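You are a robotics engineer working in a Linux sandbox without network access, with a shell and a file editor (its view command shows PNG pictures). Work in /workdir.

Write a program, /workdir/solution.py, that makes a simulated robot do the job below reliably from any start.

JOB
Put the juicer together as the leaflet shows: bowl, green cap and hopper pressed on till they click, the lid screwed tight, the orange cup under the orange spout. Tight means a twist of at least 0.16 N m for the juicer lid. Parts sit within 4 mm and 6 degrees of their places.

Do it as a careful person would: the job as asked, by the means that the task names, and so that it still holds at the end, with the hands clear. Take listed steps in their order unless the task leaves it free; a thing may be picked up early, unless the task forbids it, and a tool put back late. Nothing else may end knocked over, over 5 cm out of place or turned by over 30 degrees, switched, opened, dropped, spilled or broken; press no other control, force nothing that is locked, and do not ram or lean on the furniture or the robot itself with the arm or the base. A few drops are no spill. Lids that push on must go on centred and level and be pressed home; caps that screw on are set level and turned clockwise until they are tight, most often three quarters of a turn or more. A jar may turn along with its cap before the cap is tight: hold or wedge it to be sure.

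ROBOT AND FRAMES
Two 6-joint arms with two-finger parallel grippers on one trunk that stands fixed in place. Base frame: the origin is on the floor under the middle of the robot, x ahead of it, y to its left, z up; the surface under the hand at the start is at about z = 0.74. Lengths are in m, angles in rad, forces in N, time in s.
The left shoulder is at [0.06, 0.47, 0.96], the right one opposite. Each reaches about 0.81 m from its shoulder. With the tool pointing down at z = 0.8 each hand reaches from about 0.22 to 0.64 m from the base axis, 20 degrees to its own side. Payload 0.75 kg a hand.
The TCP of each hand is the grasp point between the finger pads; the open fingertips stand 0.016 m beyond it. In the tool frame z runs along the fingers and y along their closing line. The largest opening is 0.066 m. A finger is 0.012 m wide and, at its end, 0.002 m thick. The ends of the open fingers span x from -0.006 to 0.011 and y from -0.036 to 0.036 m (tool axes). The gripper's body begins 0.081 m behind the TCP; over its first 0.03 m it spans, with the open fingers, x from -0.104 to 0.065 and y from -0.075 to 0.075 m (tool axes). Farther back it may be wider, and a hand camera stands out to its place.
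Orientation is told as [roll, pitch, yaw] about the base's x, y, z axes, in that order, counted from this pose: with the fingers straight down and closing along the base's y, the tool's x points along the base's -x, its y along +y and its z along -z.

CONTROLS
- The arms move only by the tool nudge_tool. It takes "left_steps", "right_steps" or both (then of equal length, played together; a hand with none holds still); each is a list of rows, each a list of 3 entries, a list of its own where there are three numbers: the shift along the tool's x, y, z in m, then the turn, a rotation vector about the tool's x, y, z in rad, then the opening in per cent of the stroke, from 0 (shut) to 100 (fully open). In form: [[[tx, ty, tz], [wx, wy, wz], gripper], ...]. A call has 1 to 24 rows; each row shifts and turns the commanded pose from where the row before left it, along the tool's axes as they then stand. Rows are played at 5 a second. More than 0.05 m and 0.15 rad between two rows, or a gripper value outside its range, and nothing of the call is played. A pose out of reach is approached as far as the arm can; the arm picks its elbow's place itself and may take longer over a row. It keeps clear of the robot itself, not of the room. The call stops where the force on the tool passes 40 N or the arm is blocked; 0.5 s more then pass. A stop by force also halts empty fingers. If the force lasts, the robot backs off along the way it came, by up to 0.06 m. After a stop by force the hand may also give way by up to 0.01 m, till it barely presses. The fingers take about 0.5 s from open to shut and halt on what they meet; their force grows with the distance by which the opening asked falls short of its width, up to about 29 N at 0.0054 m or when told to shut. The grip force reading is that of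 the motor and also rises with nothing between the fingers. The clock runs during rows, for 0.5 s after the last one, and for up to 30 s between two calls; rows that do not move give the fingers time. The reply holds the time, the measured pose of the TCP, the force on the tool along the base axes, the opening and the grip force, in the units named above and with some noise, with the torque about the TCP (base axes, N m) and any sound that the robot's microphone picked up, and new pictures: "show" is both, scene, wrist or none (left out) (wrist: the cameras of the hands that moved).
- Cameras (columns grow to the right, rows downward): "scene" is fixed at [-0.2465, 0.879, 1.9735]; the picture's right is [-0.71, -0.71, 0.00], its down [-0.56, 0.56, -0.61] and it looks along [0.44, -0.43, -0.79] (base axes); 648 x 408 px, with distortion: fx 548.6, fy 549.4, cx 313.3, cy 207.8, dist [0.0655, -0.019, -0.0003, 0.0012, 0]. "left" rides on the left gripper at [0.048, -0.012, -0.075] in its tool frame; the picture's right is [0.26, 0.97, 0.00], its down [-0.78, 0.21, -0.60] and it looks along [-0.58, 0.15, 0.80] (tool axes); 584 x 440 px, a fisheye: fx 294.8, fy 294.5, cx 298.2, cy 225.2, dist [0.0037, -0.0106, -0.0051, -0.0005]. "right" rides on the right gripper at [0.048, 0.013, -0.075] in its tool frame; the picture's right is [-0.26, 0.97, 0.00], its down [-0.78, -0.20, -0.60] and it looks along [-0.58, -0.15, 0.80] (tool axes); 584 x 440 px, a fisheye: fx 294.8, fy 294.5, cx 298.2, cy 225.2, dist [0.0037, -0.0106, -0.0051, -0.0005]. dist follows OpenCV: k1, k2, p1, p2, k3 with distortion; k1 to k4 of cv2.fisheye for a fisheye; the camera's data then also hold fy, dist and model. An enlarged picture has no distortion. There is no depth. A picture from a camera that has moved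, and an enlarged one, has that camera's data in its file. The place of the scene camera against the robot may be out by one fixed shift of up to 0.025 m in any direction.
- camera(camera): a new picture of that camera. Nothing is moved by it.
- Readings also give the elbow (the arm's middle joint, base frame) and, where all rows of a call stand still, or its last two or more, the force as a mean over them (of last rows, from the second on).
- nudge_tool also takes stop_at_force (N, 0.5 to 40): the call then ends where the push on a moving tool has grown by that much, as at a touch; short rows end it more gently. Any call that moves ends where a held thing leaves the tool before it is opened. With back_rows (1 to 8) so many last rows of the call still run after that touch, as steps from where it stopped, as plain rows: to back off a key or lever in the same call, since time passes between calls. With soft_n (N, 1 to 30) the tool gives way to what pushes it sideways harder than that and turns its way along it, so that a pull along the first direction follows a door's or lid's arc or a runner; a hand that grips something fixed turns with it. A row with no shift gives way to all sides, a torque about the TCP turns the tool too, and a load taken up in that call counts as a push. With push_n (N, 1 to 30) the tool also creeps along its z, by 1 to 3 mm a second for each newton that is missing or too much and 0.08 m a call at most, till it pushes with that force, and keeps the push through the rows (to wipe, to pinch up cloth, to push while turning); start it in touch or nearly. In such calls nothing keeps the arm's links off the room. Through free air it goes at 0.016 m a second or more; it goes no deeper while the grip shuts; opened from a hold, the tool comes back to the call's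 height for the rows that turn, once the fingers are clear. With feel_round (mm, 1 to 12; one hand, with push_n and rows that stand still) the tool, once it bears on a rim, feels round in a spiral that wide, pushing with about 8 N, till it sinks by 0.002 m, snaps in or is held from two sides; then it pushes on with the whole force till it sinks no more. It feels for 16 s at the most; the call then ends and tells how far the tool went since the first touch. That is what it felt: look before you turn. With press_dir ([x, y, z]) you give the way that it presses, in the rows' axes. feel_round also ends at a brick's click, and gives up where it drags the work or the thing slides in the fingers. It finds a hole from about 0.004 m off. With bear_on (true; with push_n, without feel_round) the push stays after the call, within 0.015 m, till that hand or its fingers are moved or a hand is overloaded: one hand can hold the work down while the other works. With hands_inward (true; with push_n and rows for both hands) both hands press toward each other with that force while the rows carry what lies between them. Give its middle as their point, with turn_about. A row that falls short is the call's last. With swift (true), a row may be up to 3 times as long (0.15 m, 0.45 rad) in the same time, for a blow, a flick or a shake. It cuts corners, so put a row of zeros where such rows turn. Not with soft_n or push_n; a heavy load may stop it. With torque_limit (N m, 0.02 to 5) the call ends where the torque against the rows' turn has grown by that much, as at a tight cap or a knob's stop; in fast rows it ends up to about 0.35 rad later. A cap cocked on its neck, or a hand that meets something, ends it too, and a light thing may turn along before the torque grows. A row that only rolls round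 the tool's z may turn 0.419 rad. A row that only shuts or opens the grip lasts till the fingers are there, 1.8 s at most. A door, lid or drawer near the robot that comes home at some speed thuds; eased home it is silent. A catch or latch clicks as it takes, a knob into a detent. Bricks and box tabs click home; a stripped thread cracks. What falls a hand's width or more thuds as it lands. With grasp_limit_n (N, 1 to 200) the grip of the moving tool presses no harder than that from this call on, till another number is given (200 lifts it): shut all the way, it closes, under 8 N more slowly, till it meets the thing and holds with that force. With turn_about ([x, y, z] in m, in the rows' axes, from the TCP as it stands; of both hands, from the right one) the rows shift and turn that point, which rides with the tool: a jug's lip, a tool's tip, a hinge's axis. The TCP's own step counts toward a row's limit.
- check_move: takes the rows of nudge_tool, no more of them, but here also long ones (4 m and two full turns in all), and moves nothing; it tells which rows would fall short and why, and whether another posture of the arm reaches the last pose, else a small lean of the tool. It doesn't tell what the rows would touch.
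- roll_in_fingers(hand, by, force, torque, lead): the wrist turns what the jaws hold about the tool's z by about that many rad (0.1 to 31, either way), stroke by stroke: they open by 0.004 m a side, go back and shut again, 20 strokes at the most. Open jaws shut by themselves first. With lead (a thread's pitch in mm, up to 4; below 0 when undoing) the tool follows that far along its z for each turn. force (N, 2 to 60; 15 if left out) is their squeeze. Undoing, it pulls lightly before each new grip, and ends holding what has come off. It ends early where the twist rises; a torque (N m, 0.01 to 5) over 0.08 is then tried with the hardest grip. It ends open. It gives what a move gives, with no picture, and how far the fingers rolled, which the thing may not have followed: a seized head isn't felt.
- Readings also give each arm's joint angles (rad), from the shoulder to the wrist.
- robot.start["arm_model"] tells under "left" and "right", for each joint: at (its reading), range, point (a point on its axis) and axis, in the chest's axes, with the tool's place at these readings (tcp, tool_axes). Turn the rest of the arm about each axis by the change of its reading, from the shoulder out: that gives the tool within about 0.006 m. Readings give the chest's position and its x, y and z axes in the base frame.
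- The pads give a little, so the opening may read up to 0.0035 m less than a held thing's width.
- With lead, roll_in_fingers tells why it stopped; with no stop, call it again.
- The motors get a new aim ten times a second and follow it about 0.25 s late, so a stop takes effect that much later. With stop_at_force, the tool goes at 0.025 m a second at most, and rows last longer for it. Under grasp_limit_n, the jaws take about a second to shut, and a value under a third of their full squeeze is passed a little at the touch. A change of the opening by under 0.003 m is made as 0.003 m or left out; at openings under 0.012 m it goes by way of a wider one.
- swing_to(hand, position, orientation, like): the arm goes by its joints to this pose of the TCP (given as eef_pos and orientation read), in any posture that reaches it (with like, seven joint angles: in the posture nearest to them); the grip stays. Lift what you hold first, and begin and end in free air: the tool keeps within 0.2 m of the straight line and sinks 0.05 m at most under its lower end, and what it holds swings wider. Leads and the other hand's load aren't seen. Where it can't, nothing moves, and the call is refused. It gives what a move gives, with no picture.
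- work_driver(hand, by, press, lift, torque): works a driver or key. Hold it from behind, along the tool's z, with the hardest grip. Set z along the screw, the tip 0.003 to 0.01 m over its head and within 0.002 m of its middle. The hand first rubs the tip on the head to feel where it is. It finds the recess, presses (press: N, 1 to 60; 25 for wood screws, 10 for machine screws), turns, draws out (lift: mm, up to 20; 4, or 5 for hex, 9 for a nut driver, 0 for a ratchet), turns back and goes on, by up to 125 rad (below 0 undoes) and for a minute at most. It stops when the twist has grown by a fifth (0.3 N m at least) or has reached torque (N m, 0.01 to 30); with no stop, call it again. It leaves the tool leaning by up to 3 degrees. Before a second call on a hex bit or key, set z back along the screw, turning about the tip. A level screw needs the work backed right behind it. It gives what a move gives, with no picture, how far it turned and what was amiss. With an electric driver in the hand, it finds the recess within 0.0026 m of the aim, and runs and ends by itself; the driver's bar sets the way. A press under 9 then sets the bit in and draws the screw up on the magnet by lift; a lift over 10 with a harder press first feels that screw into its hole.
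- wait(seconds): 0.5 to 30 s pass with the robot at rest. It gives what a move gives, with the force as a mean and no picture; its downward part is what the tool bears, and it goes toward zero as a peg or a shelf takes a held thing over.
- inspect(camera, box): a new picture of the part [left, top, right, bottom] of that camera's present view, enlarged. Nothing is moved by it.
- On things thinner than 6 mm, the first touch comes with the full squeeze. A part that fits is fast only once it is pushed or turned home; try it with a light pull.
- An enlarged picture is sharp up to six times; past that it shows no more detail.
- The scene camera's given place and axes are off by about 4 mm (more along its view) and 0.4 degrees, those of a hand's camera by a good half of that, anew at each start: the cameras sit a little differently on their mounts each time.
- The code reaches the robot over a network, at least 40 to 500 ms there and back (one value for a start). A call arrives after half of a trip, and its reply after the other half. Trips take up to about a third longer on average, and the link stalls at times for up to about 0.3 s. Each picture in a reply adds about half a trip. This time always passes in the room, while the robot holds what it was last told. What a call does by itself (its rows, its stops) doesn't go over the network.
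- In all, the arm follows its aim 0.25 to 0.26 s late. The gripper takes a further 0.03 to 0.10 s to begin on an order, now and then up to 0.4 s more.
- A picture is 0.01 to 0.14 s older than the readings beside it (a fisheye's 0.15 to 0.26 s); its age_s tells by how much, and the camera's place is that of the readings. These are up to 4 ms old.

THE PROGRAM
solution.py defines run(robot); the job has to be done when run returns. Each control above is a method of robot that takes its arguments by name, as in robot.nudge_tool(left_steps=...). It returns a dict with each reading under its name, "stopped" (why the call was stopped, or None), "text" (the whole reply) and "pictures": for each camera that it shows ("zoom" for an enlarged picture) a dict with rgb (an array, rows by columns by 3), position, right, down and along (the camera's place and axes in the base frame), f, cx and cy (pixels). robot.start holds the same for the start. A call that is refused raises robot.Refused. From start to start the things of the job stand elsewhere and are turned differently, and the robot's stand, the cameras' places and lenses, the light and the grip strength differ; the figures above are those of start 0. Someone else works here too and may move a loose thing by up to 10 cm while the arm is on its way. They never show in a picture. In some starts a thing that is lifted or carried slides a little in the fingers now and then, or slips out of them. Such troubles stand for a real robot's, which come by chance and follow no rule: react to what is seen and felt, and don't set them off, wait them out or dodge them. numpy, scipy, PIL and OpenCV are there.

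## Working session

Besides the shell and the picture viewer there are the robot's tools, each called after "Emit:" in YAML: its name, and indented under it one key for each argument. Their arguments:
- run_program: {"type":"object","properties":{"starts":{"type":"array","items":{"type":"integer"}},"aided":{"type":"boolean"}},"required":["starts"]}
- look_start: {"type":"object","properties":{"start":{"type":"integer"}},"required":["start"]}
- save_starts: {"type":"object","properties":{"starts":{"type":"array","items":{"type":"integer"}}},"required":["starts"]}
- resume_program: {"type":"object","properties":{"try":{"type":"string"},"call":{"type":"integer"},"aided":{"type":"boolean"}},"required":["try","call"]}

Start 0 reads:
t: 0.0
left_eef_pos: [0.3462, 0.6918, 0.9782]
left_orientation: [-0.021, 0.03, 0.002]
left_wrist_force: [0.3, -0.5, 0.5]
left_wrist_torque: [-0.03, 0.01, -0.02]
left_gripper_width: 0.066
left_finger_force: 0.1
left_joint angles: [-0.66, 0.066, 0.0, 1.766, -0.002, 1.346, -0.658]
left_elbow: [0.1229, 0.5191, 1.2549]
right_eef_pos: [0.3029, -0.1841, 1.0946]
right_orientation: [-0.009, 0.003, 0.0]
right_wrist_force: [-0.3, 0.0, -0.3]
right_wrist_torque: [0.0, 0.0, 0.0]
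right_gripper_width: 0.066
right_finger_force: 0.0
right_joint angles: [0.867, 0.068, 0.0, 1.372, -0.003, 1.712, 0.866]
right_elbow: [0.112, -0.409, 1.2551]
chest position: [-0.0002, -0.0, 0.9599]
chest axes: [[1.0, -0.0002, 0.0], [0.0002, 1.0, 0.0], [0.0, 0.0, 1.0]]
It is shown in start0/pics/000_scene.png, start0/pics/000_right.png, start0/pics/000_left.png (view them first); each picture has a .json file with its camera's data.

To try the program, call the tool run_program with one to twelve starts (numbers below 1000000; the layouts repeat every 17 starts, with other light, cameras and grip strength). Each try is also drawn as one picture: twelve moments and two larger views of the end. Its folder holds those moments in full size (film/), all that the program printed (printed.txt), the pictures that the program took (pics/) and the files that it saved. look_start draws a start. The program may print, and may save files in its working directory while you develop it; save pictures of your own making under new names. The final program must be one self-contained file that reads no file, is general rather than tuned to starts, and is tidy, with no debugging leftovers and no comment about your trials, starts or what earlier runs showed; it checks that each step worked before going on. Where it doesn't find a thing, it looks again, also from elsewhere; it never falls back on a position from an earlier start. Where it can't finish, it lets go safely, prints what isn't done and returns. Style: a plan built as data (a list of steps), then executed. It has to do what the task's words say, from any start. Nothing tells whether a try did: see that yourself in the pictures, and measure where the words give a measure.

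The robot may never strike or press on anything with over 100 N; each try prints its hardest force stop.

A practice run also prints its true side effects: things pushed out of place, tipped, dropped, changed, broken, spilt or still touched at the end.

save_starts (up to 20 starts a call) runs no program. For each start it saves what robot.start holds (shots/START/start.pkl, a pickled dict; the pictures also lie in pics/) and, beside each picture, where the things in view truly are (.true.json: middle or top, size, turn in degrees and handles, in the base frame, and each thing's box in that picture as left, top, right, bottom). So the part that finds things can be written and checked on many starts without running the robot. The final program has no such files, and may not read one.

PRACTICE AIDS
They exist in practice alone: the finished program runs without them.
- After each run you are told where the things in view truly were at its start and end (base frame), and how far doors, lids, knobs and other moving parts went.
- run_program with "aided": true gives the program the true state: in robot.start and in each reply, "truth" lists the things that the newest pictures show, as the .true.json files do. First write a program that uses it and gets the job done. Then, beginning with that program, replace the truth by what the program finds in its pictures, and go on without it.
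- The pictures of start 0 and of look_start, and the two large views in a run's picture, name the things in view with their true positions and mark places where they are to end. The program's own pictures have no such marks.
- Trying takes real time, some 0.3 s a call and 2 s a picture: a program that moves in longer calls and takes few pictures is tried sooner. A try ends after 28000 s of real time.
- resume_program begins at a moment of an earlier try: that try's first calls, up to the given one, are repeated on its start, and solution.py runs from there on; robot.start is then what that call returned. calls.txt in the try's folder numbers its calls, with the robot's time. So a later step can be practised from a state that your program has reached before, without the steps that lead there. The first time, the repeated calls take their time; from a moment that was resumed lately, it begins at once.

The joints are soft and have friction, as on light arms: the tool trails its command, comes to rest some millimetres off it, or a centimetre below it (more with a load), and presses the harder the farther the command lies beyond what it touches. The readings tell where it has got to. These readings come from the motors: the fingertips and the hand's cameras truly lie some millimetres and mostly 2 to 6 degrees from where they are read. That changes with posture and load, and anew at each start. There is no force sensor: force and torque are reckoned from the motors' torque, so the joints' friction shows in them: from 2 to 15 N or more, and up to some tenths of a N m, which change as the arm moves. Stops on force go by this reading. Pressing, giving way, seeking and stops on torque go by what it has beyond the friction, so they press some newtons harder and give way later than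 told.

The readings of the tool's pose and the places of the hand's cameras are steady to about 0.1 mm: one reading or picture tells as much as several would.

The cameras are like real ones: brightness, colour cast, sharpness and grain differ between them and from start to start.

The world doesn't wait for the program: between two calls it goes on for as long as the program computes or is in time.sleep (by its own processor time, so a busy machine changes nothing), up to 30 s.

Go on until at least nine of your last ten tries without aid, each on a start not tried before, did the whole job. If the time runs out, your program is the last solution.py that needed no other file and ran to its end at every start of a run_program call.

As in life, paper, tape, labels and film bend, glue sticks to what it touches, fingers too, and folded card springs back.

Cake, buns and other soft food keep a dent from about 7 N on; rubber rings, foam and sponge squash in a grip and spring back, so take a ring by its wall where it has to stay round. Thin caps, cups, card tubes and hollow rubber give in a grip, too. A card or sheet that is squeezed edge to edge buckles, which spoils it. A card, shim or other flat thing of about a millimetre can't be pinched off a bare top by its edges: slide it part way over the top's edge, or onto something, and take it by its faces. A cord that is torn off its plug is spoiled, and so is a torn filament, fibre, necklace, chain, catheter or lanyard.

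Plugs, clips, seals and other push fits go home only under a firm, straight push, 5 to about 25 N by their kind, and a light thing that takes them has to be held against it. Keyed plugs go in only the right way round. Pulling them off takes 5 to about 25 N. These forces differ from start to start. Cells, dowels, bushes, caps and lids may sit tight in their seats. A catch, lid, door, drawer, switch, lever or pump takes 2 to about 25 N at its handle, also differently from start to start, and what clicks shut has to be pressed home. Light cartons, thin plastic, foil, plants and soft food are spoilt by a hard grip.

```bash
cd /workdir; ls -laR . | head -50; cat start0/pics/*.json; nproc; free -g; python3 -c "import cv2, scipy, numpy; print(cv2.__version__, scipy.__version__, numpy.__version__)"; pip list 2>/dev/null
```

```text
.:
total 16
drwxr-xr-x  4 agent agent 4096 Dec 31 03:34 .
drwxr-xr-x 22 root  root  4096 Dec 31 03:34 ..
drwxr-xr-x  2 agent agent 4096 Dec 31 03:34 pics
drwxr-xr-x  3 agent agent 4096 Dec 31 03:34 start0

./pics:
total 8
drwxr-xr-x 2 agent agent 4096 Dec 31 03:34 .
drwxr-xr-x 4 agent agent 4096 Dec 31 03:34 ..

./start0:
total 12
drwxr-xr-x 3 agent agent 4096 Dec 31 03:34 .
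drwxr-xr-x 4 agent agent 4096 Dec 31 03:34 ..
drwxr-xr-x 2 agent agent 4096 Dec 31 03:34 pics

./start0/pics:
total 1096
drwxr-xr-x 2 agent agent   4096 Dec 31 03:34 .
drwxr-xr-x 3 agent agent   4096 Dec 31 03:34 ..
-rw-r--r-- 1 agent agent    274 Jan  1  1970 000_left.json
-rw-r--r-- 1 agent agent 298912 Jan  1  1970 000_left.png
-rw-r--r-- 1 agent agent    279 Jan  1  1970 000_right.json
-rw-r--r-- 1 agent agent 402413 Jan  1  1970 000_right.png
-rw-r--r-- 1 agent agent    275 Jan  1  1970 000_scene.json
-rw-r--r-- 1 agent agent 396290 Jan  1  1970 000_scene.png
{"position": [0.3, 0.6805, 1.0548], "right": [-0.2577, 0.9661, -0.0124], "down": [0.7929, 0.2189, 0.5688], "along": [0.5522, 0.1367, -0.8224], "f": 294.8, "cx": 298.2, "cy": 225.2, "fy": 294.5, "dist": [0.0037, -0.0106, -0.0051, -0.0005], "model": "fisheye", "age_s": 0.259}{"position": [0.2554, -0.1704, 1.1702], "right": [0.2564, 0.9665, -0.0101], "down": [0.7785, -0.2002, 0.5949], "along": [0.5729, -0.1605, -0.8037], "f": 294.8, "cx": 298.2, "cy": 225.2, "fy": 294.5, "dist": [0.0037, -0.0106, -0.0051, -0.0005], "model": "fisheye", "age_s": 0.233}{"position": [-0.2465, 0.879, 1.9735], "right": [-0.7057, -0.7085, 0.0], "down": [-0.5592, 0.557, -0.614], "along": [0.4351, -0.4333, -0.7893], "f": 548.6, "cx": 313.3, "cy": 207.8, "fy": 549.4, "dist": [0.0655, -0.019, -0.0003, 0.0012, 0], "model": "radial", "age_s": 0.106}2
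               total        used        free      shared  buff/cache   available
Mem:               3           0           3           0           0           3
Swap:              0           0           0
4.12.0 1.16.1 2.3.5
```

View /workdir/start0/pics/000_scene.png

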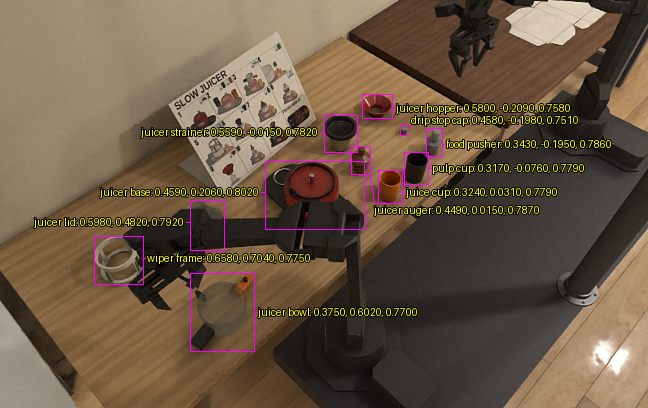

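View /workdir/start0/pics/000_left.png

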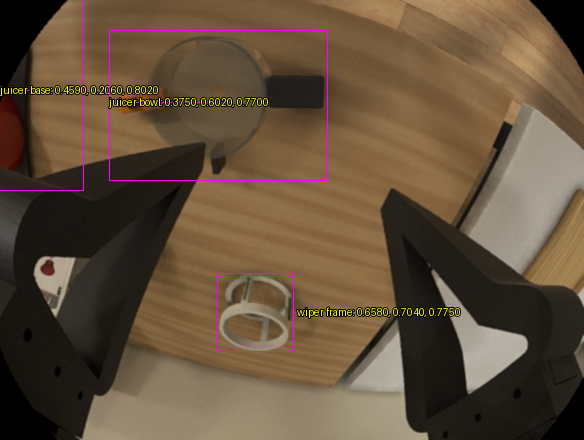

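View /workdir/start0/pics/000_right.png

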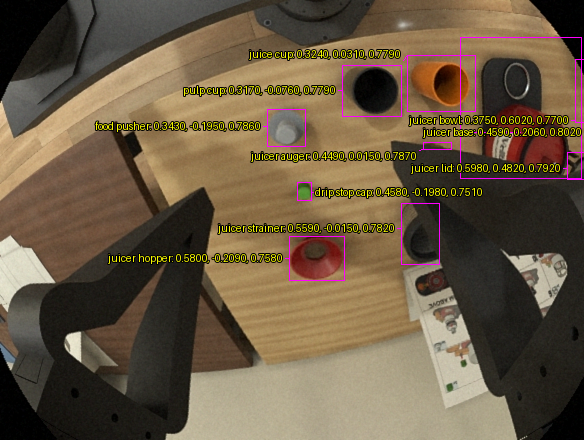

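Emit:
save_starts:
  starts: [0,1,2,3,4,5,6,7,8,9,10,11,12,13,14,15,16]

```text
shots/0: start.pkl, pics/000_scene.true.json, pics/000_right.true.json, pics/000_left.true.json
shots/1: start.pkl, pics/000_scene.true.json, pics/000_right.true.json, pics/000_left.true.json
shots/2: start.pkl, pics/000_scene.true.json, pics/000_right.true.json, pics/000_left.true.json
shots/3: start.pkl, pics/000_scene.true.json, pics/000_right.true.json, pics/000_left.true.json
shots/4: start.pkl, pics/000_scene.true.json, pics/000_right.true.json, pics/000_left.true.json
shots/5: start.pkl, pics/000_scene.true.json, pics/000_right.true.json, pics/000_left.true.json
shots/6: start.pkl, pics/000_scene.true.json, pics/000_right.true.json, pics/000_left.true.json
shots/7: start.pkl, pics/000_scene.true.json, pics/000_right.true.json, pics/000_left.true.json
shots/8: start.pkl, pics/000_scene.true.json, pics/000_right.true.json, pics/000_left.true.json
shots/9: start.pkl, pics/000_scene.true.json, pics/000_right.true.json, pics/000_left.true.json
shots/10: start.pkl, pics/000_scene.true.json, pics/000_right.true.json, pics/000_left.true.json
shots/11: start.pkl, pics/000_scene.true.json, pics/000_right.true.json, pics/000_left.true.json
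shots/12: start.pkl, pics/000_scene.true.json, pics/000_right.true.json, pics/000_left.true.json
shots/13: start.pkl, pics/000_scene.true.json, pics/000_right.true.json, pics/000_left.true.json
shots/14: start.pkl, pics/000_scene.true.json, pics/000_right.true.json, pics/000_left.true.json
shots/15: start.pkl, pics/000_scene.true.json, pics/000_right.true.json, pics/000_left.true.json
shots/16: start.pkl, pics/000_scene.true.json, pics/000_right.true.json, pics/000_left.true.json
```

Emit:
look_start:
  start: 1

```text
t: 0.0
left_eef_pos: [0.3168, 0.1584, 1.0758]
left_orientation: [0.009, 0.009, 0.001]
left_wrist_force: [-0.3, -0.4, 0.4]
left_wrist_torque: [0.02, 0.0, -0.02]
left_gripper_width: 0.066
left_finger_force: 0.0
left_joint angles: [0.881, 0.164, 0.0, 1.309, 0.002, 1.682, 0.88]
left_elbow: [0.129, 0.3869, 1.246]
right_eef_pos: [0.3199, -0.1514, 1.0299]
right_orientation: [-0.007, 0.005, 0.004]
right_wrist_force: [-0.3, 0.6, -0.2]
right_wrist_torque: [-0.02, -0.02, -0.01]
right_gripper_width: 0.066
right_finger_force: 0.0
right_joint angles: [0.887, 0.185, 0.0, 1.433, 0.0, 1.534, 0.883]
right_elbow: [0.1321, -0.3821, 1.244]
chest position: [-0.0001, 0.0, 0.96]
chest axes: [[1.0, 0.0, 0.0], [0.0, 1.0, 0.0], [0.0, 0.0, 1.0]]
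pictures: runs/002_start1/pics/000_scene.png, runs/002_start1/pics/000_right.png, runs/002_start1/pics/000_left.png
```

```bash
cd /workdir; ls -R shots/0; python3 -m json.tool shots/0/pics/000_scene.true.json | tr -d ' \n' | sed 's/},{/},\n{/g'; echo; python3 -c "
import pickle
d=pickle.load(open('shots/0/start.pkl','rb'))
for k,v in d.items():
    if k=='pictures':
        for c,p in v.items(): print(c,{kk:(vv if kk!='rgb' else vv.shape) for kk,vv in p.items()})
    else: print(k,v)
"
```

```text
shots/0:
pics
start.pkl

shots/0/pics:
000_left.json
000_left.png
000_left.true.json
000_right.json
000_right.png
000_right.true.json
000_scene.json
000_scene.png
000_scene.true.json
{"time_s":0.0,"things":[{"name":"juicerbase","centre":[0.459,0.206,0.802],"size":[0.316,0.152,0.125],"yaw":-2.0,"tilt":0,"foot_top_z":[0.74,0.865],"box":[265,161,364,229]},
{"name":"juicecup","centre":[0.324,0.031,0.779],"size":[0.06,0.06,0.078],"yaw":159.0,"tilt":0,"foot_top_z":[0.74,0.818],"box":[378,170,402,203]},
{"name":"pulpcup","centre":[0.317,-0.076,0.779],"size":[0.06,0.06,0.078],"yaw":-30.0,"tilt":0,"foot_top_z":[0.74,0.818],"box":[404,152,428,184]},
{"name":"wiperframe","centre":[0.658,0.704,0.775],"size":[0.107,0.107,0.07],"yaw":-154.0,"tilt":0,"foot_top_z":[0.74,0.81],"box":[94,236,143,284]},
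{"name":"juicerstrainer","centre":[0.559,-0.015,0.782],"size":[0.098,0.098,0.085],"yaw":-88.0,"tilt":0,"foot_top_z":[0.74,0.825],"box":[324,115,357,152]},
{"name":"juicerauger","centre":[0.449,0.015,0.787],"size":[0.059,0.058,0.094],"yaw":-95.0,"tilt":0,"foot_top_z":[0.74,0.834],"box":[351,146,370,174]},
{"name":"foodpusher","centre":[0.343,-0.195,0.786],"size":[0.048,0.048,0.092],"yaw":-55.0,"tilt":0,"foot_top_z":[0.74,0.832],"box":[426,128,442,156]},
{"name":"juicerbowl","centre":[0.375,0.602,0.77],"size":[0.222,0.14,0.06],"yaw":-76.0,"tilt":0,"foot_top_z":[0.74,0.8],"box":[190,273,254,351]},
{"name":"dripstopcap","centre":[0.458,-0.198,0.751],"size":[0.022,0.022,0.022],"yaw":-151.0,"tilt":0,"foot_top_z":[0.74,0.762],"box":[400,125,407,135]},
{"name":"juicerlid","centre":[0.598,0.482,0.792],"size":[0.125,0.125,0.105],"yaw":166.0,"tilt":0,"foot_top_z":[0.74,0.845],"box":[190,200,224,250]},
{"name":"juicerhopper","centre":[0.58,-0.209,0.758],"size":[0.094,0.094,0.036],"yaw":-85.0,"tilt":0,"foot_top_z":[0.74,0.776],"box":[362,94,392,118]}]}
stopped None
text t: 0.0
left_eef_pos: [0.3462, 0.6918, 0.9782]
left_orientation: [-0.021, 0.03, 0.002]
left_wrist_force: [0.3, -0.5, 0.5]
left_wrist_torque: [-0.03, 0.01, -0.02]
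left_gripper_width: 0.066
left_finger_force: 0.1
left_joint angles: [-0.66, 0.066, 0.0, 1.766, -0.002, 1.346, -0.658]
left_elbow: [0.1229, 0.5191, 1.2549]
right_eef_pos: [0.3029, -0.1841, 1.0946]
right_orientation: [-0.009, 0.003, 0.0]
right_wrist_force: [-0.3, 0.0, -0.3]
right_wrist_torque: [0.0, 0.0, 0.0]
right_gripper_width: 0.066
right_finger_force: 0.0
right_joint angles: [0.867, 0.068, 0.0, 1.372, -0.003, 1.712, 0.866]
right_elbow: [0.112, -0.409, 1.2551]
chest position: [-0.0002, -0.0, 0.9599]
chest axes: [[1.0, -0.0002, 0.0], [0.0002, 1.0, 0.0], [0.0, 0.0, 1.0]]
t 0.0
left_eef_pos [0.3462, 0.6918, 0.9782]
left_orientation [-0.021, 0.03, 0.002]
left_wrist_force [0.3, -0.5, 0.5]
left_wrist_torque [-0.03, 0.01, -0.02]
left_gripper_width 0.066
left_finger_force 0.1
left_joint angles [-0.66, 0.066, 0.0, 1.766, -0.002, 1.346, -0.658]
left_elbow [0.1229, 0.5191, 1.2549]
right_eef_pos [0.3029, -0.1841, 1.0946]
right_orientation [-0.009, 0.003, 0.0]
right_wrist_force [-0.3, 0.0, -0.3]
right_wrist_torque [0.0, 0.0, 0.0]
right_gripper_width 0.066
right_finger_force 0.0
right_joint angles [0.867, 0.068, 0.0, 1.372, -0.003, 1.712, 0.866]
right_elbow [0.112, -0.409, 1.2551]
chest position [-0.0002, -0.0, 0.9599]
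chest axes [[1.0, -0.0002, 0.0], [0.0002, 1.0, 0.0], [0.0, 0.0, 1.0]]
scene {'position': array([-0.2465,  0.879 ,  1.9735]), 'right': array([-0.7057, -0.7085,  0.    ]), 'down': array([-0.5592,  0.557 , -0.614 ]), 'along': array([ 0.4351, -0.4333, -0.7893]), 'f': 548.6, 'cx': 313.3, 'cy': 207.8, 'fy': 549.4, 'dist': array([ 0.0655, -0.019 , -0.0003,  0.0012,  0.    ]), 'model': 'radial', 'age_s': 0.106, 'rgb': (408, 648, 3)}
right {'position': array([ 0.2554, -0.1704,  1.1702]), 'right': array([ 0.2564,  0.9665, -0.0101]), 'down': array([ 0.7785, -0.2002,  0.5949]), 'along': array([ 0.5729, -0.1605, -0.8037]), 'f': 294.8, 'cx': 298.2, 'cy': 225.2, 'fy': 294.5, 'dist': array([ 0.0037, -0.0106, -0.0051, -0.0005]), 'model': 'fisheye', 'age_s': 0.233, 'rgb': (440, 584, 3)}
left {'position': array([0.3   , 0.6805, 1.0548]), 'right': array([-0.2577,  0.9661, -0.0124]), 'down': array([0.7929, 0.2189, 0.5688]), 'along': array([ 0.5522,  0.1367, -0.8224]), 'f': 294.8, 'cx': 298.2, 'cy': 225.2, 'fy': 294.5, 'dist': array([ 0.0037, -0.0106, -0.0051, -0.0005]), 'model': 'fisheye', 'age_s': 0.259, 'rgb': (440, 584, 3)}
arm_model {'left': {'at': [-0.65956, 0.06685, 0.0, 1.7654, -0.00105, 1.34617, -0.65781], 'range': [[-3.05433, 3.05433], [-1.81514, 1.22173], [0.0, 0.0], [0.03491, 3.10669], [-3.05433, 3.05433], [-1.8326, 2.19911], [-3.05433, 3.05433]], 'point': [[0.06, 0.47, -0.0481], [0.06, 0.47, 0.0], [0.06, 0.47, 0.0], [0.1228, 0.5187, 0.2954], [0.2755, 0.6371, 0.2436], [0.3518, 0.6962, 0.2178], [0.3487, 0.694, 0.1131]], 'axis': [[0.0, 0.0, -1.0], [-0.6127, 0.7903, 0.0], [0.0, 0.0, 0.0], [-0.6127, 0.7903, 0.0], [-0.7634, -0.5919, 0.2585], [-0.6125, 0.7905, 0.001], [0.0297, 0.0217, 0.9993]], 'slides': [False, False, False, False, False, False, False], 'tcp': [0.346, 0.6919, 0.0182],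 'tool_axes': [[-0.9996, -0.0019, 0.029], [-0.0025, 0.9998, -0.0217], [-0.0289, -0.0217, -0.9993]]}, 'right': {'at': [0.86778, 0.06807, 0.0, 1.37148, -0.00262, 1.71217, 0.86638], 'range': [[-3.05433, 3.05433], [-1.81514, 1.22173], [0.0, 0.0], [0.03491, 3.10669], [-3.05433, 3.05433], [-1.8326, 2.19911], [-3.05433, 3.05433]], 'point': [[0.06, -0.47, -0.048], [0.06, -0.47, 0.0], [0.06, -0.47, 0.0], [0.1116, -0.4091, 0.2952], [0.2398, -0.2578, 0.3214], [0.3039, -0.1822, 0.3345], [0.3034, -0.1832, 0.2297]], 'axis': [[0.0, 0.0, 1.0], [-0.7629, 0.6466, 0.0], [0.0, 0.0, 0.0], [-0.7629, 0.6466, 0.0], [0.641, 0.7563, 0.1307], [-0.7626, 0.6468, -0.0027], [-0.0046, -0.0095, -0.9999]], 'slides': [False, False, False, False, False, False, False], 'tcp': [0.3031, -0.1841, 0.1347], 'tool_axes': [[-1.0, -0.0002, 0.0038], [-0.0003, 1.0, -0.0095], [-0.0038, -0.0095, -0.9999]]}}
```

View /workdir/runs/002_start1/pics/000_scene.png

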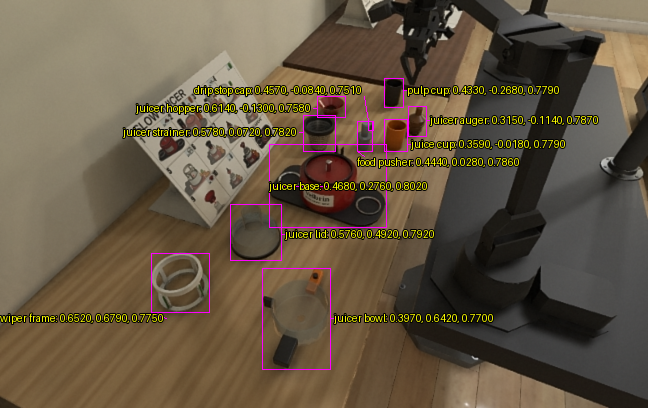

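```bash
cd /workdir; mkdir -p v; cat > mont.py <<'E'
import pickle, numpy as np, cv2, json
ims=[]
for s in range(17):
    d=pickle.load(open(f'shots/{s}/start.pkl','rb'))
    im=d['scene']['rgb'].copy() if 'scene' in d else d['pictures']['scene']['rgb'].copy()
    cv2.putText(im,str(s),(5,25),0,0.9,(255,255,0),2)
    ims.append(im)
    print(s,d['scene']['position'],d['scene']['f'],d['left_eef_pos'],d['right_eef_pos'],d['chest position'], d['left']['rgb'].shape, d['left']['f'])
ims.append(ims[0]*0)
for k in range(3):
    m=np.vstack([np.hstack(ims[6*k+2*r:6*k+2*r+2]) for r in range(3)])
    cv2.imwrite(f'v/m{k}.png',m[...,::-1])
import collections
T=collections.defaultdict(dict)
for s in range(17):
    for c in ['scene','left','right']:
        for t in json.load(open(f'shots/{s}/pics/000_{c}.true.json'))['things']:
            T[t['name']][s]=t
for n in T:
    print(n)
    for s in T[n]: t=T[n][s]; print('  ',s,t['centre'],t['size'],t['yaw'],t['foot_top_z'], {k:v for k,v in t.items() if k not in('centre','size','yaw','foot_top_z','name','box','tilt')})
E
python3 mont.py
```

```text
Traceback (most recent call last):
  File "/workdir/mont.py", line 8, in <module>
    print(s,d['scene']['position'],d['scene']['f'],d['left_eef_pos'],d['right_eef_pos'],d['chest position'], d['left']['rgb'].shape, d['left']['f'])
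            ~^^^^^^^^^
KeyError: 'scene'
```

```bash
cd /workdir; sed -i "s/d\['scene'\]\['position'\],d\['scene'\]\['f'\]/d['pictures']['scene']['position'],d['pictures']['scene']['f']/; s/d\['left'\]\['rgb'\]/d['pictures']['left']['rgb']/; s/d\['left'\]\['f'\]/d['pictures']['left']['f']/" mont.py; python3 mont.py
```

```text
0 [-0.2465  0.879   1.9735] 548.6 [0.3462, 0.6918, 0.9782] [0.3029, -0.1841, 1.0946] [-0.0002, -0.0, 0.9599] (440, 584, 3) 294.8
1 [0.1916 1.0078 1.4937] 385.9 [0.3168, 0.1584, 1.0758] [0.3199, -0.1514, 1.0299] [-0.0001, 0.0, 0.96] (440, 584, 3) 294.8
2 [-0.1047 -0.6105  2.0138] 548.6 [0.2792, 0.0795, 1.0669] [0.3043, -0.1819, 1.1098] [-0.0, -0.0, 0.9601] (440, 584, 3) 294.8
3 [0.0523 1.1077 1.5988] 494.0 [0.3286, 0.3295, 1.0675] [0.2885, -0.0299, 1.0679] [0.0001, -0.0001, 0.9601] (440, 584, 3) 294.8
4 [0.1568 0.9538 1.6726] 421.6 [0.3039, 0.1823, 1.0967] [0.3397, -0.0983, 0.9882] [-0.0001, -0.0, 0.9601] (440, 584, 3) 294.8
5 [0.0628 1.0056 1.5435] 445.6 [0.3352, 0.2513, 1.114] [0.3437, -0.0848, 0.9876] [-0.0, 0.0001, 0.9602] (440, 584, 3) 294.8
6 [0.0663 1.0276 1.4713] 443.9 [0.3341, 0.1162, 0.9897] [0.3107, -0.1698, 1.0571] [0.0, -0.0001, 0.9599] (440, 584, 3) 294.8
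7 [0.2056 0.9238 1.433 ] 421.0 [0.264, 0.1205, 1.0724] [0.3127, -0.1663, 1.0839] [0.0001, 0.0, 0.96] (440, 584, 3) 294.8
8 [0.0647 1.3905 1.8095] 535.5 [0.3375, 0.2476, 1.0724] [0.2856, -0.0488, 1.0659] [0.0, -0.0, 0.96] (440, 584, 3) 294.8
9 [-0.1027  0.6395  1.7396] 443.1 [0.3343, 0.7059, 0.9778] [0.3226, -0.1458, 1.0171] [0.0001, -0.0, 0.96] (440, 584, 3) 294.8
10 [-0.0221 -0.8068  1.8385] 548.6 [0.3438, 0.0835, 0.9875] [0.3865, -0.3045, 1.046] [-0.0, 0.0001, 0.96] (440, 584, 3) 294.8
11 [-0.0365  1.0991  1.4721] 491.3 [0.4283, 0.2789, 1.0303] [0.3299, -0.1291, 1.044] [0.0, -0.0001, 0.96] (440, 584, 3) 294.8
12 [0.1469 0.9779 1.4824] 408.8 [0.2726, 0.0979, 1.0678] [0.2971, -0.1929, 1.1087] [-0.0, 0.0001, 0.9599] (440, 584, 3) 294.8
13 [-0.1513  1.0457  1.4615] 492.3 [0.3541, 0.3071, 1.1083] [0.281, -0.0741, 1.0682] [0.0001, 0.0001, 0.9599] (440, 584, 3) 294.8
14 [-0.3408  1.223   1.5976] 548.6 [0.2941, 0.199, 1.1084] [0.3442, -0.0818, 0.9884] [0.0, 0.0, 0.96] (440, 584, 3) 294.8
15 [-0.4907 -0.7398  1.5827] 548.6 [0.3542, 0.0011, 0.9872] [0.4, -0.3639, 1.0217] [0.0, -0.0, 0.9598] (440, 584, 3) 294.8
16 [-0.2685  1.2465  1.7219] 548.6 [0.3315, 0.124, 0.9887] [0.3324, -0.1215, 1.0262] [0.0, -0.0001, 0.9599] (440, 584, 3) 294.8
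juicer base
   0 [0.459, 0.206, 0.802] [0.316, 0.152, 0.125] -2.0 [0.74, 0.865] {}
   1 [0.468, 0.276, 0.802] [0.316, 0.152, 0.125] 177.0 [0.74, 0.865] {}
   2 [0.397, 0.1, 0.802] [0.316, 0.152, 0.125] -90.0 [0.74, 0.865] {}
   3 [0.346, 0.349, 0.802] [0.316, 0.152, 0.125] -4.0 [0.74, 0.865] {}
   4 [0.465, 0.301, 0.802] [0.316, 0.152, 0.125] -90.0 [0.74, 0.865] {}
   5 [0.478, 0.297, 0.802] [0.316, 0.152, 0.125] -92.0 [0.74, 0.865] {}
   6 [0.395, 0.204, 0.802] [0.316, 0.152, 0.125] 174.0 [0.74, 0.865] {}
   7 [0.447, 0.2, 0.802] [0.316, 0.152, 0.125] -90.0 [0.74, 0.865] {}
   8 [0.501, 0.302, 0.802] [0.316, 0.152, 0.125] -87.0 [0.74, 0.865] {}
   9 [0.482, 0.207, 0.802] [0.316, 0.152, 0.125] -88.0 [0.74, 0.865] {}
   10 [0.449, 0.167, 0.802] [0.316, 0.152, 0.125] -106.0 [0.74, 0.865] {}
   11 [0.473, 0.311, 0.802] [0.316, 0.152, 0.125] 44.0 [0.74, 0.865] {}
   12 [0.451, 0.24, 0.802] [0.316, 0.152, 0.125] 2.0 [0.74, 0.865] {}
   13 [0.446, 0.296, 0.802] [0.316, 0.152, 0.125] -96.0 [0.74, 0.865] {}
   14 [0.43, 0.301, 0.802] [0.316, 0.152, 0.125] 14.0 [0.74, 0.865] {}
   15 [0.348, 0.106, 0.802] [0.316, 0.152, 0.125] 2.0 [0.74, 0.865] {}
   16 [0.437, 0.203, 0.802] [0.316, 0.152, 0.125] -93.0 [0.74, 0.865] {}
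juice cup
   0 [0.324, 0.031, 0.779] [0.06, 0.06, 0.078] 159.0 [0.74, 0.818] {}
   1 [0.359, -0.018, 0.779] [0.06, 0.06, 0.078] 17.0 [0.74, 0.818] {}
   2 [0.241, -0.283, 0.779] [0.06, 0.06, 0.078] 111.0 [0.74, 0.818] {}
   3 [0.363, -0.088, 0.779] [0.06, 0.06, 0.078] 126.0 [0.74, 0.818] {}
   4 [0.313, 0.404, 0.779] [0.06, 0.06, 0.078] 40.0 [0.74, 0.818] {}
   5 [0.327, 0.181, 0.779] [0.06, 0.06, 0.078] 43.0 [0.74, 0.818] {}
   6 [0.27, -0.086, 0.779] [0.06, 0.06, 0.078] 43.0 [0.74, 0.818] {}
   7 [0.308, -0.044, 0.779] [0.06, 0.06, 0.078] -32.0 [0.74, 0.818] {}
   8 [0.251, 0.063, 0.779] [0.06, 0.06, 0.078] -79.0 [0.74, 0.818] {}
   9 [0.429, -0.141, 0.779] [0.06, 0.06, 0.078] -24.0 [0.74, 0.818] {}
   10 [0.467, -0.102, 0.779] [0.06, 0.06, 0.078] 90.0 [0.74, 0.818] {}
   11 [0.361, -0.032, 0.779] [0.06, 0.06, 0.078] 73.0 [0.74, 0.818] {}
   12 [0.408, -0.161, 0.779] [0.06, 0.06, 0.078] 107.0 [0.74, 0.818] {}
   13 [0.319, 0.058, 0.779] [0.06, 0.06, 0.078] -121.0 [0.74, 0.818] {}
   14 [0.393, -0.265, 0.779] [0.06, 0.06, 0.078] 136.0 [0.74, 0.818] {}
   15 [0.43, -0.098, 0.779] [0.06, 0.06, 0.078] 155.0 [0.74, 0.818] {}
   16 [0.308, -0.126, 0.779] [0.06, 0.06, 0.078] 171.0 [0.74, 0.818] {}
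pulp cup
   0 [0.317, -0.076, 0.779] [0.06, 0.06, 0.078] -30.0 [0.74, 0.818] {}
   1 [0.433, -0.268, 0.779] [0.06, 0.06, 0.078] 125.0 [0.74, 0.818] {}
   2 [0.368, -0.376, 0.779] [0.06, 0.06, 0.078] 58.0 [0.74, 0.818] {}
   3 [0.238, -0.048, 0.779] [0.06, 0.06, 0.078] 116.0 [0.74, 0.818] {}
   4 [0.277, -0.057, 0.779] [0.06, 0.06, 0.078] -163.0 [0.74, 0.818] {}
   5 [0.464, -0.247, 0.779] [0.06, 0.06, 0.078] 115.0 [0.74, 0.818] {}
   6 [0.313, -0.241, 0.779] [0.06, 0.06, 0.078] -165.0 [0.74, 0.818] {}
   7 [0.314, -0.181, 0.779] [0.06, 0.06, 0.078] 107.0 [0.74, 0.818] {}
   8 [0.272, -0.089, 0.779] [0.06, 0.06, 0.078] 153.0 [0.74, 0.818] {}
   9 [0.318, -0.237, 0.779] [0.06, 0.06, 0.078] 12.0 [0.74, 0.818] {}
   10 [0.32, -0.331, 0.779] [0.06, 0.06, 0.078] 162.0 [0.74, 0.818] {}
   11 [0.436, -0.137, 0.779] [0.06, 0.06, 0.078] 107.0 [0.74, 0.818] {}
   12 [0.317, -0.189, 0.779] [0.06, 0.06, 0.078] 169.0 [0.74, 0.818] {}
   13 [0.336, -0.112, 0.779] [0.06, 0.06, 0.078] -69.0 [0.74, 0.818] {}
   14 [0.312, -0.165, 0.779] [0.06, 0.06, 0.078] -69.0 [0.74, 0.818] {}
   15 [0.265, -0.261, 0.779] [0.06, 0.06, 0.078] -49.0 [0.74, 0.818] {}
   16 [0.288, -0.282, 0.779] [0.06, 0.06, 0.078] -52.0 [0.74, 0.818] {}
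wiper frame
   0 [0.658, 0.704, 0.775] [0.107, 0.107, 0.07] -154.0 [0.74, 0.81] {}
   1 [0.652, 0.679, 0.775] [0.107, 0.107, 0.07] 0.0 [0.74, 0.81] {}
   2 [0.543, 0.502, 0.775] [0.107, 0.107, 0.07] -5.0 [0.74, 0.81] {}
   3 [0.433, 0.764, 0.775] [0.107, 0.107, 0.07] 45.0 [0.74, 0.81] {}
   4 [0.515, 0.7, 0.775] [0.107, 0.107, 0.07] 141.0 [0.74, 0.81] {}
   5 [0.629, 0.726, 0.775] [0.107, 0.107, 0.07] -92.0 [0.74, 0.81] {}
   6 [0.626, 0.701, 0.775] [0.107, 0.107, 0.07] 9.0 [0.74, 0.81] {}
   7 [0.669, 0.512, 0.775] [0.107, 0.107, 0.07] -91.0 [0.74, 0.81] {}
   8 [0.431, 0.851, 0.775] [0.107, 0.107, 0.07] -163.0 [0.74, 0.81] {}
   9 [0.655, 0.616, 0.775] [0.107, 0.107, 0.07] -83.0 [0.74, 0.81] {}
   10 [0.497, 0.714, 0.775] [0.107, 0.107, 0.07] 44.0 [0.74, 0.81] {}
   11 [0.639, 0.751, 0.775] [0.107, 0.107, 0.07] -168.0 [0.74, 0.81] {}
   12 [0.609, 0.639, 0.775] [0.107, 0.107, 0.07] -116.0 [0.74, 0.81] {}
   13 [0.559, 0.769, 0.775] [0.107, 0.107, 0.07] 110.0 [0.74, 0.81] {}
   14 [0.407, 0.758, 0.775] [0.107, 0.107, 0.07] -172.0 [0.74, 0.81] {}
   15 [0.529, 0.566, 0.775] [0.107, 0.107, 0.07] -33.0 [0.74, 0.81] {}
   16 [0.479, 0.713, 0.775] [0.107, 0.107, 0.07] 30.0 [0.74, 0.81] {}
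juicer strainer
   0 [0.559, -0.015, 0.782] [0.098, 0.098, 0.085] -88.0 [0.74, 0.825] {}
   1 [0.578, 0.072, 0.782] [0.098, 0.098, 0.085] 118.0 [0.74, 0.825] {}
   2 [0.364, -0.256, 0.782] [0.098, 0.098, 0.085] -95.0 [0.74, 0.825] {}
   3 [0.409, 0.091, 0.782] [0.098, 0.098, 0.085] 107.0 [0.74, 0.825] {}
   4 [0.627, 0.056, 0.782] [0.098, 0.098, 0.085] 97.0 [0.74, 0.825] {}
   5 [0.574, 0.053, 0.782] [0.098, 0.098, 0.085] 15.0 [0.74, 0.825] {}
   6 [0.514, 0.022, 0.782] [0.098, 0.098, 0.085] -32.0 [0.74, 0.825] {}
   7 [0.446, -0.098, 0.782] [0.098, 0.098, 0.085] -179.0 [0.74, 0.825] {}
   8 [0.306, 0.198, 0.782] [0.098, 0.098, 0.085] -65.0 [0.74, 0.825] {}
   9 [0.597, -0.077, 0.782] [0.098, 0.098, 0.085] 6.0 [0.74, 0.825] {}
   10 [0.619, -0.13, 0.782] [0.098, 0.098, 0.085] -174.0 [0.74, 0.825] {}
   11 [0.562, 0.018, 0.782] [0.098, 0.098, 0.085] -90.0 [0.74, 0.825] {}
   12 [0.519, 0.012, 0.782] [0.098, 0.098, 0.085] -142.0 [0.74, 0.825] {}
   13 [0.559, 0.042, 0.782] [0.098, 0.098, 0.085] 97.0 [0.74, 0.825] {}
   14 [0.472, 0.093, 0.782] [0.098, 0.098, 0.085] 132.0 [0.74, 0.825] {}
   15 [0.616, -0.155, 0.782] [0.098, 0.098, 0.085] -22.0 [0.74, 0.825] {}
   16 [0.545, -0.051, 0.782] [0.098, 0.098, 0.085] -70.0 [0.74, 0.825] {}
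juicer auger
   0 [0.449, 0.015, 0.787] [0.059, 0.058, 0.094] -95.0 [0.74, 0.834] {}
   1 [0.315, -0.114, 0.787] [0.059, 0.058, 0.094] -127.0 [0.74, 0.834] {}
   2 [0.253, -0.415, 0.787] [0.059, 0.058, 0.094] -158.0 [0.74, 0.834] {}
   3 [0.282, 0.175, 0.787] [0.059, 0.058, 0.094] -178.0 [0.74, 0.834] {}
   4 [0.351, 0.046, 0.787] [0.059, 0.058, 0.094] -48.0 [0.74, 0.834] {}
   5 [0.463, 0.032, 0.787] [0.059, 0.058, 0.094] -167.0 [0.74, 0.834] {}
   6 [0.317, 0.05, 0.787] [0.059, 0.058, 0.094] -81.0 [0.74, 0.834] {}
   7 [0.577, 0.115, 0.787] [0.059, 0.058, 0.094] 82.0 [0.74, 0.834] {}
   8 [0.49, -0.174, 0.787] [0.059, 0.058, 0.094] 53.0 [0.74, 0.834] {}
   9 [0.396, -0.028, 0.787] [0.059, 0.058, 0.094] 140.0 [0.74, 0.834] {}
   10 [0.29, -0.116, 0.787] [0.059, 0.058, 0.094] 95.0 [0.74, 0.834] {}
   11 [0.437, 0.095, 0.787] [0.059, 0.058, 0.094] 90.0 [0.74, 0.834] {}
   12 [0.556, -0.111, 0.787] [0.059, 0.058, 0.094] -16.0 [0.74, 0.834] {}
   13 [0.289, 0.229, 0.787] [0.059, 0.058, 0.094] -59.0 [0.74, 0.834] {}
   14 [0.279, -0.047, 0.787] [0.059, 0.058, 0.094] -25.0 [0.74, 0.834] {}
   15 [0.328, -0.052, 0.787] [0.059, 0.058, 0.094] 178.0 [0.74, 0.834] {}
   16 [0.268, 0.106, 0.787] [0.059, 0.058, 0.094] -105.0 [0.74, 0.834] {}
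food pusher
   0 [0.343, -0.195, 0.786] [0.048, 0.048, 0.092] -55.0 [0.74, 0.832] {}
   1 [0.444, 0.028, 0.786] [0.048, 0.048, 0.092] 16.0 [0.74, 0.832] {}
   2 [0.245, 0.027, 0.786] [0.048, 0.048, 0.092] -33.0 [0.74, 0.832] {}
   3 [0.383, 0.203, 0.786] [0.048, 0.048, 0.092] 29.0 [0.74, 0.832] {}
   4 [0.485, 0.084, 0.786] [0.048, 0.048, 0.092] 74.0 [0.74, 0.832] {}
   5 [0.41, -0.117, 0.786] [0.048, 0.048, 0.092] 107.0 [0.74, 0.832] {}
   6 [0.368, -0.105, 0.786] [0.048, 0.048, 0.092] -79.0 [0.74, 0.832] {}
   7 [0.32, 0.149, 0.786] [0.048, 0.048, 0.092] -113.0 [0.74, 0.832] {}
   8 [0.355, 0.014, 0.786] [0.048, 0.048, 0.092] 65.0 [0.74, 0.832] {}
   9 [0.499, -0.044, 0.786] [0.048, 0.048, 0.092] -80.0 [0.74, 0.832] {}
   10 [0.278, 0.141, 0.786] [0.048, 0.048, 0.092] 173.0 [0.74, 0.832] {}
   11 [0.322, 0.07, 0.786] [0.048, 0.048, 0.092] 102.0 [0.74, 0.832] {}
   12 [0.448, -0.379, 0.786] [0.048, 0.048, 0.092] -166.0 [0.74, 0.832] {}
   13 [0.445, 0.067, 0.786] [0.048, 0.048, 0.092] 17.0 [0.74, 0.832] {}
   14 [0.511, -0.036, 0.786] [0.048, 0.048, 0.092] -96.0 [0.74, 0.832] {}
   15 [0.42, -0.215, 0.786] [0.048, 0.048, 0.092] 121.0 [0.74, 0.832] {}
   16 [0.249, -0.032, 0.786] [0.048, 0.048, 0.092] 124.0 [0.74, 0.832] {}
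juicer bowl
   0 [0.375, 0.602, 0.77] [0.222, 0.14, 0.06] -76.0 [0.74, 0.8] {}
   1 [0.397, 0.642, 0.77] [0.222, 0.14, 0.06] -87.0 [0.74, 0.8] {}
   2 [0.28, 0.401, 0.77] [0.222, 0.14, 0.06] -74.0 [0.74, 0.8] {}
   3 [0.255, 0.634, 0.77] [0.222, 0.14, 0.06] 94.0 [0.74, 0.8] {}
   4 [0.3, 0.626, 0.77] [0.222, 0.14, 0.06] 93.0 [0.74, 0.8] {}
   5 [0.432, 0.707, 0.77] [0.222, 0.14, 0.06] 89.0 [0.74, 0.8] {}
   6 [0.314, 0.582, 0.77] [0.222, 0.14, 0.06] -82.0 [0.74, 0.8] {}
   7 [0.284, 0.493, 0.77] [0.222, 0.14, 0.06] -90.0 [0.74, 0.8] {}
   8 [0.304, 0.637, 0.77] [0.222, 0.14, 0.06] -93.0 [0.74, 0.8] {}
   9 [0.363, 0.567, 0.77] [0.222, 0.14, 0.06] -86.0 [0.74, 0.8] {}
   10 [0.303, 0.503, 0.77] [0.222, 0.14, 0.06] -89.0 [0.74, 0.8] {}
   11 [0.384, 0.664, 0.77] [0.222, 0.14, 0.06] -98.0 [0.74, 0.8] {}
   12 [0.356, 0.503, 0.77] [0.222, 0.14, 0.06] -87.0 [0.74, 0.8] {}
   13 [0.323, 0.647, 0.77] [0.222, 0.14, 0.06] -78.0 [0.74, 0.8] {}
   14 [0.305, 0.552, 0.77] [0.222, 0.14, 0.06] -98.0 [0.74, 0.8] {}
   15 [0.276, 0.425, 0.77] [0.222, 0.14, 0.06] -105.0 [0.74, 0.8] {}
   16 [0.273, 0.513, 0.77] [0.222, 0.14, 0.06] -103.0 [0.74, 0.8] {}
drip stop cap
   0 [0.458, -0.198, 0.751] [0.022, 0.022, 0.022] -151.0 [0.74, 0.762] {}
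   1 [0.457, -0.084, 0.751] [0.022, 0.022, 0.022] 49.0 [0.74, 0.762] {}
   2 [0.271, 0.176, 0.751] [0.022, 0.022, 0.022] 21.0 [0.74, 0.762] {}
   3 [0.452, 0.201, 0.751] [0.022, 0.022, 0.022] -76.0 [0.74, 0.762] {}
   4 [0.44, -0.178, 0.751] [0.022, 0.022, 0.022] -28.0 [0.74, 0.762] {}
   5 [0.343, 0.431, 0.751] [0.022, 0.022, 0.022] 91.0 [0.74, 0.762] {}
   6 [0.452, -0.089, 0.751] [0.022, 0.022, 0.022] 68.0 [0.74, 0.762] {}
   7 [0.389, -0.003, 0.751] [0.022, 0.022, 0.022] -92.0 [0.74, 0.762] {}
   8 [0.646, 0.101, 0.751] [0.022, 0.022, 0.022] 43.0 [0.74, 0.762] {}
   9 [0.318, 0.058, 0.751] [0.022, 0.022, 0.022] -9.0 [0.74, 0.762] {}
   10 [0.41, -0.228, 0.751] [0.022, 0.022, 0.022] 170.0 [0.74, 0.762] {}
   11 [0.301, -0.127, 0.751] [0.022, 0.022, 0.022] 164.0 [0.74, 0.762] {}
   12 [0.447, -0.09, 0.751] [0.022, 0.022, 0.022] -39.0 [0.74, 0.762] {}
   13 [0.314, 0.341, 0.751] [0.022, 0.022, 0.022] 77.0 [0.74, 0.762] {}
   14 [0.321, 0.134, 0.751] [0.022, 0.022, 0.022] 157.0 [0.74, 0.762] {}
   15 [0.338, -0.155, 0.751] [0.022, 0.022, 0.022] -127.0 [0.74, 0.762] {}
   16 [0.314, 0.258, 0.751] [0.022, 0.022, 0.022] 23.0 [0.74, 0.762] {}
juicer lid
   0 [0.598, 0.482, 0.792] [0.125, 0.125, 0.105] 166.0 [0.74, 0.845] {}
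   1 [0.576, 0.492, 0.792] [0.125, 0.125, 0.105] -19.0 [0.74, 0.845] {}
   2 [0.472, 0.345, 0.792] [0.125, 0.125, 0.105] -176.0 [0.74, 0.845] {}
   3 [0.496, 0.551, 0.792] [0.125, 0.125, 0.105] 107.0 [0.74, 0.845] {}
   4 [0.525, 0.544, 0.792] [0.125, 0.125, 0.105] -90.0 [0.74, 0.845] {}
   5 [0.63, 0.561, 0.792] [0.125, 0.125, 0.105] 99.0 [0.74, 0.845] {}
   6 [0.568, 0.52, 0.792] [0.125, 0.125, 0.105] -121.0 [0.74, 0.845] {}
   7 [0.494, 0.449, 0.792] [0.125, 0.125, 0.105] -87.0 [0.74, 0.845] {}
   8 [0.549, 0.597, 0.792] [0.125, 0.125, 0.105] 96.0 [0.74, 0.845] {}
   9 [0.547, 0.459, 0.792] [0.125, 0.125, 0.105] -98.0 [0.74, 0.845] {}
   10 [0.484, 0.429, 0.792] [0.125, 0.125, 0.105] 170.0 [0.74, 0.845] {}
   11 [0.565, 0.576, 0.792] [0.125, 0.125, 0.105] -89.0 [0.74, 0.845] {}
   12 [0.538, 0.474, 0.792] [0.125, 0.125, 0.105] -180.0 [0.74, 0.845] {}
   13 [0.504, 0.551, 0.792] [0.125, 0.125, 0.105] -92.0 [0.74, 0.845] {}
   14 [0.624, 0.569, 0.792] [0.125, 0.125, 0.105] -86.0 [0.74, 0.845] {}
   15 [0.494, 0.352, 0.792] [0.125, 0.125, 0.105] 151.0 [0.74, 0.845] {}
   16 [0.455, 0.478, 0.792] [0.125, 0.125, 0.105] -96.0 [0.74, 0.845] {}
juicer hopper
   0 [0.58, -0.209, 0.758] [0.094, 0.094, 0.036] -85.0 [0.74, 0.776] {}
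   1 [0.614, -0.13, 0.758] [0.094, 0.094, 0.036] 23.0 [0.74, 0.776] {}
   2 [0.522, -0.228, 0.758] [0.094, 0.094, 0.036] -106.0 [0.74, 0.776] {}
   3 [0.567, -0.096, 0.758] [0.094, 0.094, 0.036] -133.0 [0.74, 0.776] {}
   4 [0.626, -0.091, 0.758] [0.094, 0.094, 0.036] 43.0 [0.74, 0.776] {}
   5 [0.663, -0.136, 0.758] [0.094, 0.094, 0.036] 137.0 [0.74, 0.776] {}
   6 [0.533, -0.192, 0.758] [0.094, 0.094, 0.036] -145.0 [0.74, 0.776] {}
   7 [0.453, -0.314, 0.758] [0.094, 0.094, 0.036] 1.0 [0.74, 0.776] {}
   8 [0.589, -0.043, 0.758] [0.094, 0.094, 0.036] -58.0 [0.74, 0.776] {}
   9 [0.636, -0.238, 0.758] [0.094, 0.094, 0.036] -165.0 [0.74, 0.776] {}
   10 [0.542, -0.304, 0.758] [0.094, 0.094, 0.036] 2.0 [0.74, 0.776] {}
   11 [0.616, -0.16, 0.758] [0.094, 0.094, 0.036] -115.0 [0.74, 0.776] {}
   12 [0.609, -0.229, 0.758] [0.094, 0.094, 0.036] 112.0 [0.74, 0.776] {}
   13 [0.563, -0.193, 0.758] [0.094, 0.094, 0.036] 137.0 [0.74, 0.776] {}
   14 [0.543, -0.217, 0.758] [0.094, 0.094, 0.036] 78.0 [0.74, 0.776] {}
   15 [0.509, -0.339, 0.758] [0.094, 0.094, 0.036] 164.0 [0.74, 0.776] {}
   16 [0.501, -0.253, 0.758] [0.094, 0.094, 0.036] -117.0 [0.74, 0.776] {}
juicer leaflet
   6 [0.743, 0.151, 0.873] [0.42, 0.193, 0.265] -98.0 [0.74, 1.005] {}
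   11 [0.767, 0.276, 0.873] [0.42, 0.193, 0.265] -94.0 [0.74, 1.005] {}
   15 [0.704, 0.139, 0.873] [0.42, 0.193, 0.265] -90.0 [0.74, 1.005] {}
   16 [0.678, 0.334, 0.873] [0.42, 0.193, 0.265] -88.0 [0.74, 1.005] {}
```

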